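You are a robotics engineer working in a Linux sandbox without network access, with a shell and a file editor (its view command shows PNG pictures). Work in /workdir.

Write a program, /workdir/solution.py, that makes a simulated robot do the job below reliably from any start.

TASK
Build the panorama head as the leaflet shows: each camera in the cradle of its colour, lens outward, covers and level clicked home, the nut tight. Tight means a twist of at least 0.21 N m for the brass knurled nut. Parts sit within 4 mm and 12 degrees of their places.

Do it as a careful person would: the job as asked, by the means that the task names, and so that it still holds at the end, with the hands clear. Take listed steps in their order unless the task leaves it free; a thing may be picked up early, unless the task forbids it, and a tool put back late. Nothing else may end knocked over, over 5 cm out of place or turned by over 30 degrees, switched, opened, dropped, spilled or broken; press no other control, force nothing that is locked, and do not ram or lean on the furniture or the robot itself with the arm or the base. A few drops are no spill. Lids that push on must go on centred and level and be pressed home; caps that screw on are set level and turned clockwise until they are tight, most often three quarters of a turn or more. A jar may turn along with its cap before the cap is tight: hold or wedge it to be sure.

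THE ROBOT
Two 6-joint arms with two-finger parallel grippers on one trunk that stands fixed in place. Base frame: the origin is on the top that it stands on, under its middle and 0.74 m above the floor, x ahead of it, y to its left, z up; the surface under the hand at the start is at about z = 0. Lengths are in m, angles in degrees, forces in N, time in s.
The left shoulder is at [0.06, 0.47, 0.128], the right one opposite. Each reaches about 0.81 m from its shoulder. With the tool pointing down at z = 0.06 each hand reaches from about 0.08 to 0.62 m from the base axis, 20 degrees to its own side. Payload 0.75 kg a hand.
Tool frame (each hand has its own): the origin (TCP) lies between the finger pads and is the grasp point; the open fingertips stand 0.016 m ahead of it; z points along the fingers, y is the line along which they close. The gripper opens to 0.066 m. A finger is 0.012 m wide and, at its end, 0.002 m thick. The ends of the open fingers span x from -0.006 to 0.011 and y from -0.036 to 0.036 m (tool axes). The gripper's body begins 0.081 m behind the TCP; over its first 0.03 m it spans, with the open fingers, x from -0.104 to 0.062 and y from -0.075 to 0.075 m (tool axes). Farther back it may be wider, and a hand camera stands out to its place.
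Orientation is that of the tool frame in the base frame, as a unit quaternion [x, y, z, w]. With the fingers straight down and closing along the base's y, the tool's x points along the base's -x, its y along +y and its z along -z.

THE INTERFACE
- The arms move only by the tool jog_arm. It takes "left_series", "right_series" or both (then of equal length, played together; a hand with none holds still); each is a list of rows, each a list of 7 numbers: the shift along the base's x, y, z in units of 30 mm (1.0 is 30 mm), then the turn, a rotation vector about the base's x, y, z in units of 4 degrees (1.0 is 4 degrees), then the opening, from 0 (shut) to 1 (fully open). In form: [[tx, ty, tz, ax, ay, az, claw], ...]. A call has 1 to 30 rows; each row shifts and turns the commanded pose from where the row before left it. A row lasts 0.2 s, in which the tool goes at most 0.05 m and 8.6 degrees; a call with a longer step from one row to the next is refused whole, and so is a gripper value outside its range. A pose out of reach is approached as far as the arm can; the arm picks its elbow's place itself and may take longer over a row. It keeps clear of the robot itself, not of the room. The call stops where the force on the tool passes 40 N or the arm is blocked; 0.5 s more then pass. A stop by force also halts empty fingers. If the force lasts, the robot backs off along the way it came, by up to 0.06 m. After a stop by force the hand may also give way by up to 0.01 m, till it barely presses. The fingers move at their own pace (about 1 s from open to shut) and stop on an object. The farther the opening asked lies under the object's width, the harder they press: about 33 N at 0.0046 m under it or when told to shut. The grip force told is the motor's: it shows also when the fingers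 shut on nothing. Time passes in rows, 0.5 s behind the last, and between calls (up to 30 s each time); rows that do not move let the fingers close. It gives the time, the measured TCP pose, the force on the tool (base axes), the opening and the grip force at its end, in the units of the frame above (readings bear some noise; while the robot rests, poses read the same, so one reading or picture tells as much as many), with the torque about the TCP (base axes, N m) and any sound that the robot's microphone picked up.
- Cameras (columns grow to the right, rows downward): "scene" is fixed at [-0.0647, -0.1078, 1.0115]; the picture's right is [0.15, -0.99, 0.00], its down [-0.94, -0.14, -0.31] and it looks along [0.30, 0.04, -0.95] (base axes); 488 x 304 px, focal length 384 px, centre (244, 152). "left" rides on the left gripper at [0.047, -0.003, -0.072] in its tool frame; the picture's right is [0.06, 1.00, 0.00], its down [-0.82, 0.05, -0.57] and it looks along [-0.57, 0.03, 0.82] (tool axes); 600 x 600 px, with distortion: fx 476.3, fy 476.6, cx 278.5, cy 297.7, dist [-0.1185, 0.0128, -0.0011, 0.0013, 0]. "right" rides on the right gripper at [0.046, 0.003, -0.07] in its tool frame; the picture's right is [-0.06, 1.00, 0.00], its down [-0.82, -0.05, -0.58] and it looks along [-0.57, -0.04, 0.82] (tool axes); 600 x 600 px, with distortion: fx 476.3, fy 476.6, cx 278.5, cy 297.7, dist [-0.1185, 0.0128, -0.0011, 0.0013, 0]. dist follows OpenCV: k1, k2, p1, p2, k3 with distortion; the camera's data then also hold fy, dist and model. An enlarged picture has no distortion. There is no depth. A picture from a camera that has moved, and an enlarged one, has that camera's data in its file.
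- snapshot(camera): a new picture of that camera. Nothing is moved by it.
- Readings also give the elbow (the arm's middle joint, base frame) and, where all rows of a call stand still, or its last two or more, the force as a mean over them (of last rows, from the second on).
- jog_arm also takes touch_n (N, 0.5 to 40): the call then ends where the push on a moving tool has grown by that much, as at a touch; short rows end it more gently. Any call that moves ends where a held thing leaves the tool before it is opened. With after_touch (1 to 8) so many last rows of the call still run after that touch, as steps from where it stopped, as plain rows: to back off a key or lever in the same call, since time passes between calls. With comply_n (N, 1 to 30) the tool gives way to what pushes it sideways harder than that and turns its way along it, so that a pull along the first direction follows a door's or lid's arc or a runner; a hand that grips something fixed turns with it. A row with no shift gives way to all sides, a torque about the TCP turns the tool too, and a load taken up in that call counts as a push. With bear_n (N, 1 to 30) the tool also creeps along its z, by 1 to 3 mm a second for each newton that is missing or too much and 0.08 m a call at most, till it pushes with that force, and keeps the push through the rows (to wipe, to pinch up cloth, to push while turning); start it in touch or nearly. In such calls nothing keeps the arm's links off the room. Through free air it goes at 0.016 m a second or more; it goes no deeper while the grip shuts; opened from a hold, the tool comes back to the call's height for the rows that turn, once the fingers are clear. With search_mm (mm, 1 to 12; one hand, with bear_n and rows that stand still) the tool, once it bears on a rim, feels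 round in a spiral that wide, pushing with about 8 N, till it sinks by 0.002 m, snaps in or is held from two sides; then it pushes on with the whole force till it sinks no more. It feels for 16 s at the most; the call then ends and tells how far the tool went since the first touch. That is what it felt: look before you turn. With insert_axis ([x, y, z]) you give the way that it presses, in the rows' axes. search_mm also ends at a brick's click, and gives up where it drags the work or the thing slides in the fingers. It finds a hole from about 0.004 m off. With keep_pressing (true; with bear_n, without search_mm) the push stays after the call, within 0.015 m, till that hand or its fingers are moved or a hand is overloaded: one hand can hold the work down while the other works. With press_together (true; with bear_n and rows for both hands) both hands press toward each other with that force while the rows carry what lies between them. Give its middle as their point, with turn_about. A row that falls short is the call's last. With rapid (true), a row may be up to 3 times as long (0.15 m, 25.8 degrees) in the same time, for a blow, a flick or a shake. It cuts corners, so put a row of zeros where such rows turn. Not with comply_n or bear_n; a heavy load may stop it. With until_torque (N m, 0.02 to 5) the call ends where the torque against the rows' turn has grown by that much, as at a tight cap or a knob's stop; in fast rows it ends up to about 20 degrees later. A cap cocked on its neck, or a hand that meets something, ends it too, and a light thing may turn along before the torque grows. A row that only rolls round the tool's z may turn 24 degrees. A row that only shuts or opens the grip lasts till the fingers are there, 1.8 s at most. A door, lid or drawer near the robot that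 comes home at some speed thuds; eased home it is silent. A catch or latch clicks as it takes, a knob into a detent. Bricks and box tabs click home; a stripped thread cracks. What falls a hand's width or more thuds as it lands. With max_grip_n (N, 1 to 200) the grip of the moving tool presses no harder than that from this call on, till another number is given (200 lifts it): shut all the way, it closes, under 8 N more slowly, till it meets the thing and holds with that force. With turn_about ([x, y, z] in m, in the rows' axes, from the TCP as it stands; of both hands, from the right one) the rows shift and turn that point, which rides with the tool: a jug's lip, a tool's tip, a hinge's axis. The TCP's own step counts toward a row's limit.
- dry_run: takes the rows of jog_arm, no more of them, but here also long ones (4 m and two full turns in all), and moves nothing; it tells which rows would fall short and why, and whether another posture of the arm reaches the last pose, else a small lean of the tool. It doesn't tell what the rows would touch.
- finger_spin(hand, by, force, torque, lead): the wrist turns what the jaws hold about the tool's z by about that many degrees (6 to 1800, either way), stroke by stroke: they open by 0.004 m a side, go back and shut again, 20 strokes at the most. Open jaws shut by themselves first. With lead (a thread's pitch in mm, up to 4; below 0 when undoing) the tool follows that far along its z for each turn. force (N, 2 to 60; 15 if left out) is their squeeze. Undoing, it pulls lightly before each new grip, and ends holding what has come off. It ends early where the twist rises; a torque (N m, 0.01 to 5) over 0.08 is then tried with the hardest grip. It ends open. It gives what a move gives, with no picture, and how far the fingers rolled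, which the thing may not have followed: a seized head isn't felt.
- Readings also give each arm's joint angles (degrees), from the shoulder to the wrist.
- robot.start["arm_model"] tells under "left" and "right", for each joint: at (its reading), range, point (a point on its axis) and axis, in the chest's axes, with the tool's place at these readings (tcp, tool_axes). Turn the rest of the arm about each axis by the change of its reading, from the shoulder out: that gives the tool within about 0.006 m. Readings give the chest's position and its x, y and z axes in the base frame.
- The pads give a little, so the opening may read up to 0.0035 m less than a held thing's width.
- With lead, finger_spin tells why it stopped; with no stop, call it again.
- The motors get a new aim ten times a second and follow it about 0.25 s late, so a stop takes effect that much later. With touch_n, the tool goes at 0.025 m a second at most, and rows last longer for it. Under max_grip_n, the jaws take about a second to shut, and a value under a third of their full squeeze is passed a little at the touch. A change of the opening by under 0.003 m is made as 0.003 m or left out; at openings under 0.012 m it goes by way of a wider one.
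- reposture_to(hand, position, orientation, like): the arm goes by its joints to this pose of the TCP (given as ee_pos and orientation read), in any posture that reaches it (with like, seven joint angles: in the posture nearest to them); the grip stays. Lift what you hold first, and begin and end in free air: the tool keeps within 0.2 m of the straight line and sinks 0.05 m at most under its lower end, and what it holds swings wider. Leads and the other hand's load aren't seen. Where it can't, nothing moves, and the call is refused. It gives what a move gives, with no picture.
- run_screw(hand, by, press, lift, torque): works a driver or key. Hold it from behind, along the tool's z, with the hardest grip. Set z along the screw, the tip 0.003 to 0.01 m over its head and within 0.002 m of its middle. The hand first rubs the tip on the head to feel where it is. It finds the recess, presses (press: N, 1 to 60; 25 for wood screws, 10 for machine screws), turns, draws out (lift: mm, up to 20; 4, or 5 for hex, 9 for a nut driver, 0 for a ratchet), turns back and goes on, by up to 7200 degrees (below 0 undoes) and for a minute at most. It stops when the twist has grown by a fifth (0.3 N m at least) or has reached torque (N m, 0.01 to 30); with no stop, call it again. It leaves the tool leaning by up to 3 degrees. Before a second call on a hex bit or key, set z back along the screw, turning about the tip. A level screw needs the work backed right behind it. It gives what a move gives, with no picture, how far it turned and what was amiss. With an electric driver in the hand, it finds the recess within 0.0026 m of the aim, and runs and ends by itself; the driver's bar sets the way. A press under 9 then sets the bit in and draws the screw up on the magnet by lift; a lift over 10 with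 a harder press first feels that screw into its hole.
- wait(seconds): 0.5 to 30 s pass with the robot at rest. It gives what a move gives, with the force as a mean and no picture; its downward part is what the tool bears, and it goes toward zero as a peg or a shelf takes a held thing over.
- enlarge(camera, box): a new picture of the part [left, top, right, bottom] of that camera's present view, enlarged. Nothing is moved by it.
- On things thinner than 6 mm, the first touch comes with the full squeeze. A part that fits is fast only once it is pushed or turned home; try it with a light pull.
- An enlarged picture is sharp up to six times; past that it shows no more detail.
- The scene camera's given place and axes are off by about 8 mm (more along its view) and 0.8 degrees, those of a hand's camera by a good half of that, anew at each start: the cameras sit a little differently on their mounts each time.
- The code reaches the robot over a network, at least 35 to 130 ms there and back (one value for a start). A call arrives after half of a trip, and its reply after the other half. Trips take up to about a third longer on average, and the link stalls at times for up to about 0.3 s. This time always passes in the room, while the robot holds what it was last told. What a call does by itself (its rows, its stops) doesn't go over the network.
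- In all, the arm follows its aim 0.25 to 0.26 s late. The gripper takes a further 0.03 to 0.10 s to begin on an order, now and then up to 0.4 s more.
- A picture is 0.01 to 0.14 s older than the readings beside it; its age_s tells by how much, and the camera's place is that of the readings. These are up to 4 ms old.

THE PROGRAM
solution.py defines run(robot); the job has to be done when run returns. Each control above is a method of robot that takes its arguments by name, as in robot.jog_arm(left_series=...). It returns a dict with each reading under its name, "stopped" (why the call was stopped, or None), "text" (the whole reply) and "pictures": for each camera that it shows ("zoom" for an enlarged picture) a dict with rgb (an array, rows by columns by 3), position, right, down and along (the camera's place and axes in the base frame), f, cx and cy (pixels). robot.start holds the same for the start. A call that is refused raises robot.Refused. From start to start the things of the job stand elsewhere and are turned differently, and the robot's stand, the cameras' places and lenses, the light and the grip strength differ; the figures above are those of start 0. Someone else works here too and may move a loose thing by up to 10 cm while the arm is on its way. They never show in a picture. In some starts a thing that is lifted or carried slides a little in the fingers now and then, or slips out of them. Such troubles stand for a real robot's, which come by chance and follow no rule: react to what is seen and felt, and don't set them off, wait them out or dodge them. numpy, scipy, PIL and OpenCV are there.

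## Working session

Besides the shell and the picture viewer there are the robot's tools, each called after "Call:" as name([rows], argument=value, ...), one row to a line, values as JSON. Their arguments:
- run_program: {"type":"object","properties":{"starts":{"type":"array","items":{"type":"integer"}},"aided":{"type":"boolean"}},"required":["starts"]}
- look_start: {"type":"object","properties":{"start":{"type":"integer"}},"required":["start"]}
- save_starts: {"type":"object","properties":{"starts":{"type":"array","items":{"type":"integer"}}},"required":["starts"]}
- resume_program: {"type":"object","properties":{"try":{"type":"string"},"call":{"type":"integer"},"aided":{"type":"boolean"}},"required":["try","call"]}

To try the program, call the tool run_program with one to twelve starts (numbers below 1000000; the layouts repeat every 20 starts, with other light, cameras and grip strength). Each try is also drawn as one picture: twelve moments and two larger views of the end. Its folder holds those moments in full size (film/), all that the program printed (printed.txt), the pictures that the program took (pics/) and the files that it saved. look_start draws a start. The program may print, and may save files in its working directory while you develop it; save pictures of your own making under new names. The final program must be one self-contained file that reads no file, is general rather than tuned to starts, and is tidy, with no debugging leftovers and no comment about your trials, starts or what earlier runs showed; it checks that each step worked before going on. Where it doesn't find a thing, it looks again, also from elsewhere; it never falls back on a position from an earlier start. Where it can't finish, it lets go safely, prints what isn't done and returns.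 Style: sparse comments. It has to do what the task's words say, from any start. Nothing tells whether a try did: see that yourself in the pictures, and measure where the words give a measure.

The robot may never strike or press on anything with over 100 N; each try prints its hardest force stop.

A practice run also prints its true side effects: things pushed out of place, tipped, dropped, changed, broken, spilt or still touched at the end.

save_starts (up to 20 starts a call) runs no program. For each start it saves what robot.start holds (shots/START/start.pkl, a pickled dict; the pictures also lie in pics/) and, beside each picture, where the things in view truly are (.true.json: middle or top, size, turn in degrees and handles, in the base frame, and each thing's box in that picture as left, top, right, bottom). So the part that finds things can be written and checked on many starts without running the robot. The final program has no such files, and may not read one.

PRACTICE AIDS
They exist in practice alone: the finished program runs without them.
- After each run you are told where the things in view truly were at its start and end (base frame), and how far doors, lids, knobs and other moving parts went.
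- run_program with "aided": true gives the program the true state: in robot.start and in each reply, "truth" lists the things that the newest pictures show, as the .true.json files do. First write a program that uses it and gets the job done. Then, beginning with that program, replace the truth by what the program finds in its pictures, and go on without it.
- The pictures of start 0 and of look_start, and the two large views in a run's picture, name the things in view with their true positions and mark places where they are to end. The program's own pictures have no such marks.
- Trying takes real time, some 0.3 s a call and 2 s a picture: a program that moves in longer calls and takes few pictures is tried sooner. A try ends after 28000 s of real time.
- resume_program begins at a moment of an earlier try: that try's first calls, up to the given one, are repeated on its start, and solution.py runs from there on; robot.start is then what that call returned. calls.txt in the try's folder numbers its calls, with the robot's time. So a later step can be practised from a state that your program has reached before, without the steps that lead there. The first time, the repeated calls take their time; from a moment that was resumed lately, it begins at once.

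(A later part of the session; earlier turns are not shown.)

```bash
cd /workdir/dev && cat j_job.py
```

```text
# --------------------------------------------------------------------- job

GRIP = 18.0
TIP = np.array([3.6, 0, 15.8]) * MM
HOME = 2.5 * MM
THREAD_START, THREAD_LENGTH, THREAD_PITCH = 97 * MM, 7 * MM, 1.25 * MM
STROKE = 155 * DEG
EASY_REACH = 0.543
FIRM = 0.34  # N m as read: what the nut needs, the wrist's friction and a margin


def plumb(arm, point):
    """The least turn away from the upright that lets the arm's tool reach down along it to a point."""
    axis = np.cross(unit((point - arm.shoulder) * [1, 1, 0]), EZ)
    turns = [rot(axis * lean) for lean in np.arange(0, 30, 0.5) * DEG]
    return next((R for R in turns if arm.model.joints(pose(point, R @ pointing(0)))[2] > 30 * DEG), turns[-1])


@dataclass
class Step:
    """A part, its seat on an earlier one, and how far above that seat it first meets its guide."""
    name: str
    kind: Kind
    base: "Step" = None
    seat: np.ndarray = None
    entry: float = 0.0
    clicks: bool = False
    thing: Thing = None
    tries: int = 0

    @property
    def screws(self):
        return self.kind.name == "nut"

    @property
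    def upright(self):
        return (2 if self.screws else 17) * DEG

    @property
    def goal(self):
        return self.base.thing.T @ self.seat

    def goal_for(self, arm):
        """The goal; the nut, which is turned by the wrist, leans as the hand has to."""
        goal = self.goal
        return pose(goal[:3, 3], plumb(arm, goal[:3, 3] + [0, 0, 30 * MM]) @ goal[:3, :3]) if self.screws else goal

    def holds(self, thing, within=3 * MM):
        T = inv(self.goal) @ thing.T
        turn = tilt_of(T) if self.kind.round else min(norm(rotvec(T[:3, :3] @ R)) for R in self.kind.symmetry)
        run_down = np.clip(T[2, 3], -THREAD_LENGTH * self.screws, 0)
        return norm(T[:3, 3] - run_down * EZ) < within and turn < 7 * DEG


def leaflet_steps():
    head = Step("the head", HEAD_KIND)
    cameras = [Step(f"the {colour} camera", KINDS[colour + " camera"], head, CRADLES[colour], 13 * MM) for colour in COLOURS]
    top = DECK + 58 * MM
    clamp = Step("the clamp", KINDS["clamp"], head, pose([0, 0, top]), POST_TOP - top)
    return [head, Step("the spacer tube", KINDS["tube"], head, pose([0, 0, DECK]), POST_TOP - DECK),
            Step("the level", KINDS["level"], head, SOCKET, 7 * MM, clicks=True), *cameras,
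            *[Step(step.name + "'s cell", KINDS["cell"], step, pose([0, 0, 19 * MM]), 25 * MM) for step in cameras],
            *[Step(step.name + "'s cover", KINDS["cover"], step, pose([0, 0, 44 * MM]), 10 * MM, True) for step in cameras],
            clamp, Step("the nut", KINDS["nut"], clamp, pose([0, 0, THREAD_START - top]), POST_TOP - THREAD_START)]


def measure_held(scene, view, thing, wide, enough=0.75):
    """Finds how a thing lies in the fingers, where it may have slid or swung; tells whether it was seen."""
    doubt = spread(np.array([2.5, 1, 2.5]) * MM, np.array([3, 6, 4]) * DEG, view.tool[:3, :3])
    T, fit = scene.fit(view, thing, doubt, wide)
    if fit.found < enough:
        starts = [shifted(view.tool @ pose(PAD, ry(swing * DEG)) @ pose(-PAD) @ thing.local, [0, 0, -slide * MM])
                  for swing, slide in itertools.product((-30, -15, 0, 15, 30), (-5, 0, 6))]
        other = max((scene.fit(view, thing, 9 * doubt, 4 * MM, start) for start in starts), key=lambda option: option[1].found)
        if other[1].found > max(0.62, fit.found + 0.17):
            T, fit = other
    note("in hand", thing, T, fit, view)
    if seen := fit.found > min(0.5, enough):
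        thing.put(T, view.arm)
    return seen


def measure_seat(bench, view, step, wide):
    """Finds the head anew, and the part on it that the step builds on; tells whether they were in view."""
    scene, head, base = bench.scene, bench.scene.head, step.base.thing
    T, fit = scene.fit(view, head, spread(np.array([1.5, 1.5, 0.7]) * MM, np.array([0.15, 0.15, 0.6]) * DEG), wide)
    if fit.points < 25:
        return False
    if fit.found < 0.55:
        slid = spread(np.array([8, 8, 0.7]) * MM, np.array([0.15, 0.15, 6]) * DEG)
        starts = [nudged(head.T, np.r_[x * MM, y * MM, 0, 0, 0, turn * DEG])
                  for x, y, turn in itertools.product((-7, 0, 7), (-7, 0, 7), (-5, 0, 5))]
        T, fit = max([(T, fit)] + [scene.fit(view, head, slid, 5 * MM, start) for start in starts],
                     key=lambda option: option[1].found + 0.05 * (option[0] is T))
    note("head", head, T, fit, view)
    if fit.found < 0.5:
        bench.unsure.append(head.middle)
        raise Setback("the head is not where it was")
    head.put(T)
    if base is not head:
        T, fit = scene.fit(view, base, spread(np.array([0.8, 0.8, 0.2]) * MM, np.array([0.3, 0.3, 1.2]) * DEG), 2.5 * MM)
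        note("base", base, T, fit, view)
        if fit.found > 0.5:
            base.put(T, head)
    return True


def stroke_start(arm, step):
    """The tool's axes at the start of a stroke on the nut."""
    T = step.goal_for(arm) @ pose([0, 0, 22 * MM], pointing(0))
    return T[:3, :3] @ rz(-STROKE - arm.model.joints(T)[5])


def release(arm):
    arm.grip(arm.opening + 9 * MM)
    arm.way_out = None
    arm.follow(arm.q + np.outer(eased(6), arm.at_height(arm.q, PAD, apply(arm.T, PAD)[2] + 22 * MM) - arm.q))


class Fitting:
    """Brings a held thing home into its seat."""

    def __init__(self, bench, thing, step):
        self.bench, self.scene, self.arm, self.thing, self.step = bench, bench.scene, thing.parent, thing, step
        if step.screws:
            goal = step.goal if thing.local[2, 2] < -math.cos(6 * DEG) else None
        else:
            goal = plan_landing(self.scene, thing, step.goal, step.entry, step.upright)[1]
        if goal is None:
            raise Setback("it cannot be fitted as it is held")
        self.turn = inv(step.goal) @ goal

    @property
    def goal(self):
        return self.step.goal @ self.turn

    @property
    def height(self):
        return self.thing.T[2, 3] - self.goal[2, 3]

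    @property
    def foot(self):
        return self.thing.local[:3, 3]

    def tool(self, height):
        R = stroke_start(self.arm, self.step) if self.step.screws else self.goal[:3, :3] @ self.thing.local[:3, :3].T
        return pose(self.goal[:3, 3] + height * EZ - R @ self.foot, R)

    def over_entry(self, q, height):
        return self.arm.at_height(q, self.foot, self.goal[2, 3] + self.step.entry + height)

    def poised(self):
        q = self.arm.model.joints(self.tool(self.step.entry))
        if not q[2] > 22 * DEG:
            raise Setback("its seat is out of reach as it is held")
        return self.over_entry(q, 9 * MM)

    def measure(self, wide, enough):
        """One picture of the held thing and of what it goes into; tells whether that was in view."""
        view = self.arm.look(np.vstack([self.thing.corners(), self.goal[:3, 3] + 0.05 * np.vstack([UP[:2], -UP[:2]])]))
        if not measure_held(self.scene, view, self.thing, wide, enough):
            raise Setback("it is not seen in the fingers")
        return measure_seat(self.bench, view, self.step, wide)

    def enter(self):
        """Aims from just above, and then sinks by the shoulder alone, which keeps the aim."""
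        arm, thing, entry = self.arm, self.thing, self.step.entry
        self.bench.travel(arm, raised(arm, self.poised(), thing.corners(thing.local), CRUISE))
        if not self.measure(5 * MM, 0.75):
            arm.follow(arm.q + np.outer(eased(6), 0.6 * (self.poised() - arm.q)))
            self.measure(5 * MM, 0.4)
        arm.follow(arm.q + np.outer(eased(10), self.poised() - arm.q))
        if not self.measure(2.5 * MM, 0.4):
            raise Setback("its seat is not in view")
        worst = arm.settle(self.tool(entry), self.foot, 0.5 * MM, ahead=True, tries=8)
        note("aimed", worst, self.height, gap(self.goal, thing.T))
        arm.way_out = self.tool(entry + 6 * MM)
        for depth in (5 * MM, 4 * MM):
            if self.height > entry - 1.5 * MM:
                arm.follow([self.over_entry(arm.q, h) for h in np.linspace(self.height - entry, -depth, 7)[1:]],
                           fine=True, touching=True, rest=2)
                note("entered", self.height, gap(self.goal, thing.T), arm.force)

    def lower(self):
        """Feels the way down, pushing harder and wiggling where it sticks."""
        arm, thing = self.arm, self.thing
        for push in (7, 8, 14, 20):
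            before = np.inf
            while HOME < self.height < before - 1.5 * MM:
                before = self.height
                arm.line(self.tool(max(before - 9 * MM, -1 * MM)), 0.005, touching=True, rest=2)
            note("down", self.height, gap(self.goal, thing.T), arm.force)
            arm.bear(-push * EZ, self.foot)
            measure_held(self.scene, arm.look(thing.corners(), margin=50), thing, 4 * MM, 0.6)
            note("borne", push, self.height, gap(self.goal, thing.T), arm.force, arm.clicked)
            if self.height < HOME:
                return
            if tilt_of(thing.T) > 8 * DEG or (push > 7 and self.height > self.step.entry - 2 * MM):
                break
            arm.wiggle()
        raise Setback("it does not go in")

    def click(self, point, forces):
        for force in forces:
            if self.arm.clicked or self.arm.force[2] > 30:
                break
            self.arm.bear(-force * EZ, point)
            note("pushed", force, self.arm.force, self.arm.clicked, apply(self.arm.T, point)[2])
        self.arm.bear(-2 * EZ, point)

    def press(self):
        """Presses the released thing home with the shut fingertips."""
        arm, R = self.arm, self.arm.T[:3, :3]
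        above = pose(self.thing.middle + self.thing.kind.mesh.centre + [0, 0, 8 * MM] - R @ TIP, R)
        arm.line(above)
        arm.grip(0)
        arm.settle(above, TIP, 1.5 * MM, 2 * MM, 3 * DEG)
        arm.line(shifted(above, [0, 0, -9 * MM]), 0.004, touching=True)
        self.click(TIP, range(16, 49, 4))
        arm.line(shifted(above, [0, 0, 10 * MM]))
        arm.grip(50 * MM)

    def engage(self):
        """Turns the nut onto the thread under a light push."""
        for end in np.linspace(-95, 165, 5) * DEG:
            self.arm.bear((-5 if self.height > -1.5 * MM else -1) * EZ, self.foot)
            self.arm.roll(end - self.arm.q[5])
            note("engaging", self.height, gap(self.goal, self.thing.T)[:3] / MM, self.arm.force, self.arm.twist * 10)
            if self.height > 3.5 * MM and norm(gap(self.goal, self.thing.T)[:2]) > 4 * MM:
                break
        if self.height > 3.5 * MM:
            raise Setback("it does not take the thread")

    def run(self):
        arm, thing, step = self.arm, self.thing, self.step
        self.enter()
        if step.screws:
            self.engage()
        else:
            self.lower()
        if step.clicks:
            self.click(self.foot, range(12, 25, 4))
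        else:
            arm.bear(1 * EZ, self.foot)
        thing.put(self.goal)
        release(arm)
        if step.clicks and not arm.clicked:
            self.press()
        view, placed = arm.look(thing.corners(), margin=60), thing.T
        found = self.scene.untwin([view], thing, spread(np.array([1, 1, 2]) * MM, 2 * DEG), 4 * MM, 0.25)
        note("after", thing, placed, found, view)
        if found < 0.45 or not step.holds(thing):
            self.bench.lose(thing)
            raise Setback("it is not seen in its seat")
        if step.clicks and not arm.clicked:
            raise Setback("it did not click")
        thing.put(placed, self.scene.head)
        step.thing = thing


class Tightening:
    """Runs the nut down in strokes of the wrist until it takes a firm twist."""

    def __init__(self, bench, step):
        self.bench, self.step, self.nut = bench, step, step.thing
        self.arm = min(bench.arms, key=lambda arm: tilt_of(step.goal_for(arm)) + 0.1 * norm(arm.T[:3, 3] - step.goal[:3, 3]))
        self.left = THREAD_LENGTH + self.nut.T[2, 3] - step.goal[2, 3]

    @property
    def place(self):
        return shifted(self.step.goal, (self.left - THREAD_LENGTH) * EZ)

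    def grasp(self, point, above=0.0):
        R = stroke_start(self.arm, self.step)
        return pose(self.place[:3, 3] + (11.5 * MM + above) * EZ - R @ point, R)

    def measure(self):
        """How far the nut stands above its seat."""
        scene, nut = self.bench.scene, self.nut
        nut.put(self.place, scene.head)
        view = self.arm.look(np.vstack([nut.corners(), self.step.base.thing.corners()]))
        measure_seat(self.bench, view, self.step, 3 * MM)
        nut.put(self.place, scene.head)
        T, fit = scene.fit(view, nut, spread(np.array([0.4, 0.4, 1.5]) * MM, 2 * DEG), 3 * MM)
        note("nut", nut, T, fit, view)
        if fit.found < 0.45:
            self.bench.lose(nut)
            self.step.thing = None
            raise Setback("it is not seen on the thread")
        return float(np.clip(self.left + T[2, 3] - nut.T[2, 3], 0, THREAD_LENGTH))

    def clasp(self, point, force):
        arm, grasp = self.arm, self.grasp(point)
        if norm(gap(arm.T, grasp)[:3]) > 4 * MM:
            arm.line(shifted(grasp, [0, 0, 1.5 * MM]), 0.008)
        worst = arm.settle(grasp, point, 0.9 * MM, 2 * MM, 1.5 * DEG)
        arm.grip(0, force)
        note("regrip", worst, gap(grasp, arm.T), arm.opening, self.left)
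        if abs(arm.opening - 28.5 * MM) > 3.5 * MM:
            raise Setback("the fingers did not close on it")

    def stroke(self):
        """One long turn about the nut's axis; tells whether it met the seat."""
        self.clasp(PAD * EZ, GRIP)
        if self.left > THREAD_LENGTH - 1 * MM:
            self.arm.bear(-4 * EZ, PAD)
        self.arm.roll(STROKE - self.arm.q[5], (20 if self.left > 1.8 * MM else 5) * DEG, until_torque=0.12)
        note("stroke", self.arm.q[5] / DEG, self.arm.twist * 10, self.arm.force, self.arm.opening)
        return bool(self.arm.stopped)

    def wring(self):
        """Small turns with the hardest grip; tells whether the twist became firm."""
        arm = self.arm
        self.clasp(PAD, 200)
        width = arm.opening
        for _ in range(25):
            arm.roll((1 if arm.twist > 0.2 else 2) * DEG)
            note("firm", arm.q[5] / DEG, arm.twist * 10, arm.opening)
            if arm.twist > FIRM or arm.opening < width - 1.5 * MM:
                break
        return arm.twist > FIRM

    def approach(self):
        self.arm.claw = 44 * MM / OPENING
        self.bench.travel(self.arm, self.arm.model.joints(self.grasp(PAD * EZ, 22 * MM)))
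        self.left = self.measure()

    def run(self):
        arm = self.arm
        self.approach()
        seated = self.left < 0.8 * MM
        for _ in range(16):
            firm = seated and self.wring()
            seated = not seated and self.stroke()
            self.left = max(0.0, self.left - THREAD_PITCH * (arm.q[5] + STROKE) / (2 * math.pi))
            arm.grip(44 * MM)
            if firm:
                break
            if seated:
                self.approach()
            else:
                arm.roll(-STROKE - arm.q[5])
                self.left = (self.left + self.measure()) / 2
        release(arm)
        if not firm or self.measure() > 1.5 * MM:
            raise Setback("it is not tight")
        return True


class Job(Bench):
    def __init__(self, robot):
        super().__init__(robot)
        self.steps = leaflet_steps()
        self.shunned, self.misfits, self.tight = [], 0, False

    def prepare(self):
        views = self.calibrate()
        self.steps[0].thing = self.scene.head
        views += self.survey(np.ones(len(TABLE)), 12)
        self.take_stock(views, 0.6, True)

    def forget_clicks(self):
        for arm in self.arms:
            arm.clicked = False

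    def inspect(self, arm, thing):
        """Looks closely at a loose thing; tells whether it lies much as was thought."""
        view, before = arm.look(thing.corners(), margin=60), thing.T
        found = self.scene.untwin([view], thing, spread(np.array([5, 5, 1.5]) * MM, np.array([3, 3, 8]) * DEG), 5 * MM, 0.12)
        note("inspect", thing, before, found, view)
        if found < 0.55:
            self.scene.mirages.append((thing.kind, thing.middle))
            self.lose(thing)
            raise Setback("it is no longer where it was")
        change = gap(before, thing.T)
        return norm(change[:3]) < 6 * MM and norm(change[3:]) < 12 * DEG

    def pick(self, thing, leg):
        """Takes a thing up, unless it turns out to need another plan."""
        arm = leg.arm
        _, tool, opening = leg.pick.choice(leg.grasp)
        hold, width = inv(thing.T) @ tool, thing.kind.widths[leg.grasp]
        arm.claw = opening / OPENING
        self.shunned.append((arm, tool))
        self.travel(arm, arm.solve(leg.pick.course(tool)[2]))
        if not self.inspect(arm, thing):
            self.shunned.pop()
            return
        tool = thing.T @ hold
        arm.way_out = tool @ pose([0, 0, -30 * MM])
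        for back, within in ((18 * MM, 1.5 * MM), (0, 1.0 * MM)):
            goal = tool @ pose([0, 0, -back])
            arm.line(shifted(goal, [0, 0, 1.5 * MM]), 0.008, touching=not back)
            note("approach", gap(goal, arm.T), arm.force)
            worst = arm.settle(goal, PAD, within, 3 * MM if back else 1 * MM, 2 * DEG, 2 if back else 4)
            note("settled", worst, gap(goal, arm.T), arm.force)
            if worst > 3.5:
                self.unsure.append(thing.middle)
                raise Setback("the fingers do not get to it")
        arm.grip(0, GRIP)
        note("grip", arm.opening, width)
        if abs(arm.opening - width + 1.5 * MM) > 3.5 * MM:
            arm.grip(opening)
            self.unsure.append(thing.middle)
            raise Setback("the fingers did not close on it")
        lift = 18 * MM
        if norm((thing.middle - self.scene.head.middle)[:2]) < 0.01:
            lift = max(lift, POST_TOP + 8 * MM - thing.T[2, 3])
        thing.put(thing.T, arm)
        thing.local[1, 3] -= apply(thing.local @ hold, PAD)[1]
        self.misfits, arm.way_out = 0, None
        self.forget_clicks()
        arm.line(shifted(arm.T, [0, 0, lift]), 0.008)

    def set_down(self, thing, stop=None):
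        arm = thing.parent
        goal = None if stop is None else plan_landing(self.scene, thing, stop, 5 * MM, 35 * DEG)[1]
        goal = plan_stop(self.scene, thing) if goal is None else goal
        if goal is None:
            raise Setback("there is nowhere to put it down")
        self.travel(arm, arm.solve(shifted(goal, [0, 0, 25 * MM]) @ inv(thing.local)))
        seen = measure_held(self.scene, arm.look(thing.corners(), margin=50), thing, 5 * MM)
        tool = goal @ inv(thing.local)
        arm.line(shifted(tool, [0, 0, 5 * MM]), 0.006)
        arm.settle(shifted(tool, [0, 0, 4 * MM]), thing.local[:3, 3], 2 * MM, 2 * MM)
        arm.line(shifted(tool, [0, 0, -1.5 * MM]), 0.003, touching=True)
        note("set down", gap(goal, thing.T), arm.force)
        thing.put(shifted(goal, (thing.T - goal)[:3, 3] * [1, 1, 0]))
        release(arm)
        if not seen or all(norm(goal[2, :3] - rest[2]) > 3 * DEG for rest in thing.kind.rests):
            self.unsure.append(thing.middle)

    def fetch(self, step):
        """Takes up the handiest part for a step, and sets it down again if it needs another grasp."""
        options, clicked = [], any(arm.clicked for arm in self.arms)
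        for thing in self.scene.things:
            if thing.kind is step.kind and thing.parent is None:
                if step.holds(thing, 8 * MM) and clicked if step.clicks else step.holds(thing):
                    thing.put(thing.T, self.scene.head)
                    step.thing = thing
                    return
                in_the_way = norm((thing.middle - self.scene.head.middle)[:2]) < 0.09
                for local in [thing.local] + [thing.twin(OVER)] * (thing.kind.name == "tube" and tilt_of(thing.T) > 45 * DEG):
                    thing.local = local
                    leg = plan_carry(self.scene, thing, step, self.shunned)
                    options.append((leg.cost - 20 * in_the_way, leg, thing, local))
        cost, leg, thing, local = min(options, key=lambda option: option[0], default=(np.inf, None, None, None))
        if not np.isfinite(cost):
            self.unsure += [option[2].middle for option in options]
            raise Setback("no way to take it was found" if options else "it was not found")
        thing.local = local
        note("PLAN", step.name, leg.arm.name, leg.cost, leg.direct, leg.stopover is not None, math.degrees(math.acos(-leg.pick.choice(leg.grasp)[1][2, 2])), thing.kind.widths[leg.grasp])
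        self.pick(thing, leg)
        if thing.parent and not leg.direct:
            self.set_down(thing, leg.stopover)

    def plan_slide(self, arm):
        """A free shift of the head that brings its post within the arm's easy reach, and near the other's."""
        head = self.scene.head
        obstacles = self.scene.obstacles([head] + [thing for thing in self.scene.things if thing.parent is head])
        ways = np.array([rz(way * DEG) @ EX for way in range(0, 360, 10)])
        rim = head.middle * [1, 1, 0] + 87 * MM * ways + 9 * MM * EZ
        room = min(8 * MM, obstacles.clearance(rim) - 0.5 * MM)

        def cost(shift):
            near, far = (norm((head.middle + shift - one.shoulder)[:2]) for one in (arm, self.other(arm)))
            return max(near, EASY_REACH) + 0.2 * far + 0.1 * norm(shift)
        longest = max(46 * MM, norm((head.middle - arm.shoulder)[:2]) - EASY_REACH + 10 * MM)
        shifts = [length * way for way in ways for length in np.arange(10 * MM, longest, 5 * MM)]
        return next((shift for shift in sorted(shifts, key=cost) if cost(shift) < cost(0) - 6 * MM
                     and min(obstacles.clearance(rim + t * shift) for t in (0.25, 0.5, 0.75, 1)) > room), None)

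    def draw_near(self, reach):
        """Slides the head closer by its post, if it stands farther than that from both arms."""
        head, tube = self.scene.head, self.steps[1]
        arm = min(self.arms, key=lambda arm: norm((head.middle - arm.shoulder)[:2]))
        out = (head.middle - arm.shoulder)[:2]
        shift = None if norm(out) < reach or any(map(self.held, self.arms)) else self.plan_slide(arm)
        if shift is None:
            return
        bare = all(thing.parent is None and norm((thing.middle - head.middle)[:2]) > 0.09 for thing in self.scene.things)
        height = 45 * MM if bare else POST_TOP - 10 * MM
        turns = [pointing(math.atan2(out[1], out[0]), lean * DEG) for lean in range(0, 50, 2)]
        R = next((R for R in turns if arm.model.joints(pose(head.middle + 0.07 * EZ - R @ TIP, R))[2] > 44 * DEG), turns[-1])

        def grasp(z):
            return pose(apply(head.T, [0, 0, z]) - R @ TIP, R)

        arm.claw = 44 * MM / OPENING
        self.travel(arm, arm.solve(grasp(POST_TOP + 20 * MM)))
        measure_seat(self, arm.look(head.corners()), tube, 5 * MM)
        arm.line(grasp(height + 2 * MM), 0.008)
        arm.settle(grasp(height), TIP, 1.2 * MM, 2 * MM, 3 * DEG)
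        arm.grip(0, 200)
        note("post", arm.opening, shift / MM, gap(grasp(height), arm.T))
        if not 4 * MM < arm.opening < 17 * MM:
            raise Setback("the fingers did not close on the post")
        start, before = head.T, apply(arm.T, TIP)
        for share in np.minimum(np.arange(1, norm(shift) / (4 * MM) + 3) * 4 * MM / norm(shift), 1):
            miss = np.clip(before + share * shift - apply(arm.T, TIP), -7 * MM, 7 * MM)
            arm.jog([np.r_[0.4 * miss, 0, 0, 0]] * 2)
            head.put(shifted(start, (apply(arm.T, TIP) - before) * [1, 1, 0]))
            note("drawn", (apply(arm.T, TIP) - before) / MM, arm.force, arm.opening)
            if norm(arm.force) > 32:
                break
        arm.bear(0 * EZ, TIP)
        arm.grip(44 * MM)
        arm.line(grasp(POST_TOP + 20 * MM), 0.008)
        measure_seat(self, arm.look(head.corners()), tube, 5 * MM)

    def advance(self, step):
        """Does the next thing that a step needs."""
        if step.thing is not None:
            self.tight = Tightening(self, step).run()
            return
        if step.base is None:
            return self.prepare()
        self.draw_near(EASY_REACH + (13 if step.screws or step is self.steps[1] else 55) * MM)
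        if not any(map(self.held, self.arms)):
            self.fetch(step)
        for thing in filter(None, map(self.held, self.arms)):
            self.misfits += 1
            if self.misfits > 1:
                measure_held(self.scene, thing.parent.look(thing.corners(), margin=60), thing, 5 * MM)
            if self.misfits > 3:
                self.set_down(thing)
            else:
                Fitting(self, thing, step).run()

    def recover(self):
        """Notes what has left the fingers, and draws the hands out into free air."""
        if any("force" in (arm.stopped or "") for arm in self.arms):
            self.unsure += [thing.middle for thing in self.scene.standing()]
        for arm in self.arms:
            arm.jog([STILL] * 6)
            thing = self.held(arm)
            if thing and arm.opening < 5 * MM:
                thing.put(thing.T)
                self.lose(thing)
            elif thing and arm.clicked:
                thing.put(thing.T)
                release(arm)
                self.unsure.append(thing.middle)
            elif not thing and arm.claw == 0:
                arm.grip(arm.opening + 10 * MM)
            way_out, arm.way_out = arm.way_out, None
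            if way_out is not None:
                arm.line(pose(way_out[:3, 3], arm.T[:3, :3]), 0.008, touching=True)

    def work(self):
        """Goes through the leaflet, trying a step again after a setback."""
        upset = False
        while not self.tight:
            step = next((step for step in self.steps if step.thing is None), self.steps[-1])
            if not step.tries:
                self.forget_clicks()
            step.tries += 1
            if step.tries > (20 if step.base else 5):
                return
            note("STEP", step.name, step.tries, checkpoint=not upset)
            try:
                if upset:
                    self.recover()
                upset = False
                if step.base and (self.unsure or step.kind in self.missing()):
                    self.search(step)
                self.advance(step)
            except (Setback, ValueError, self.robot.Refused) as trouble:
                print(f"Setback with {step.name}: {trouble}")
                note("TROUBLE", trouble=trouble)
                upset = True

    def leave(self):
        """Puts down whatever is still held and parks the hands."""
        for _ in range(3):
            try:
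                if not self.tight:
                    self.recover()
                for thing in filter(None, map(self.held, self.arms)):
                    self.set_down(thing)
                for arm in sorted(self.arms, key=lambda arm: abs(arm.T[1, 3])):
                    self.park(arm)
                return
            except (Setback, ValueError, self.robot.Refused) as trouble:
                print(f"Setback in leaving: {trouble}")


def run(robot):
    job = Job(robot)
    job.work()
    job.leave()
    undone = [step.name for step in job.steps if step.thing is None] + ["tightening the nut"] * (not job.tight)
    print("Not done: " + ", ".join(undone) if undone else "The panorama head is built.")
```

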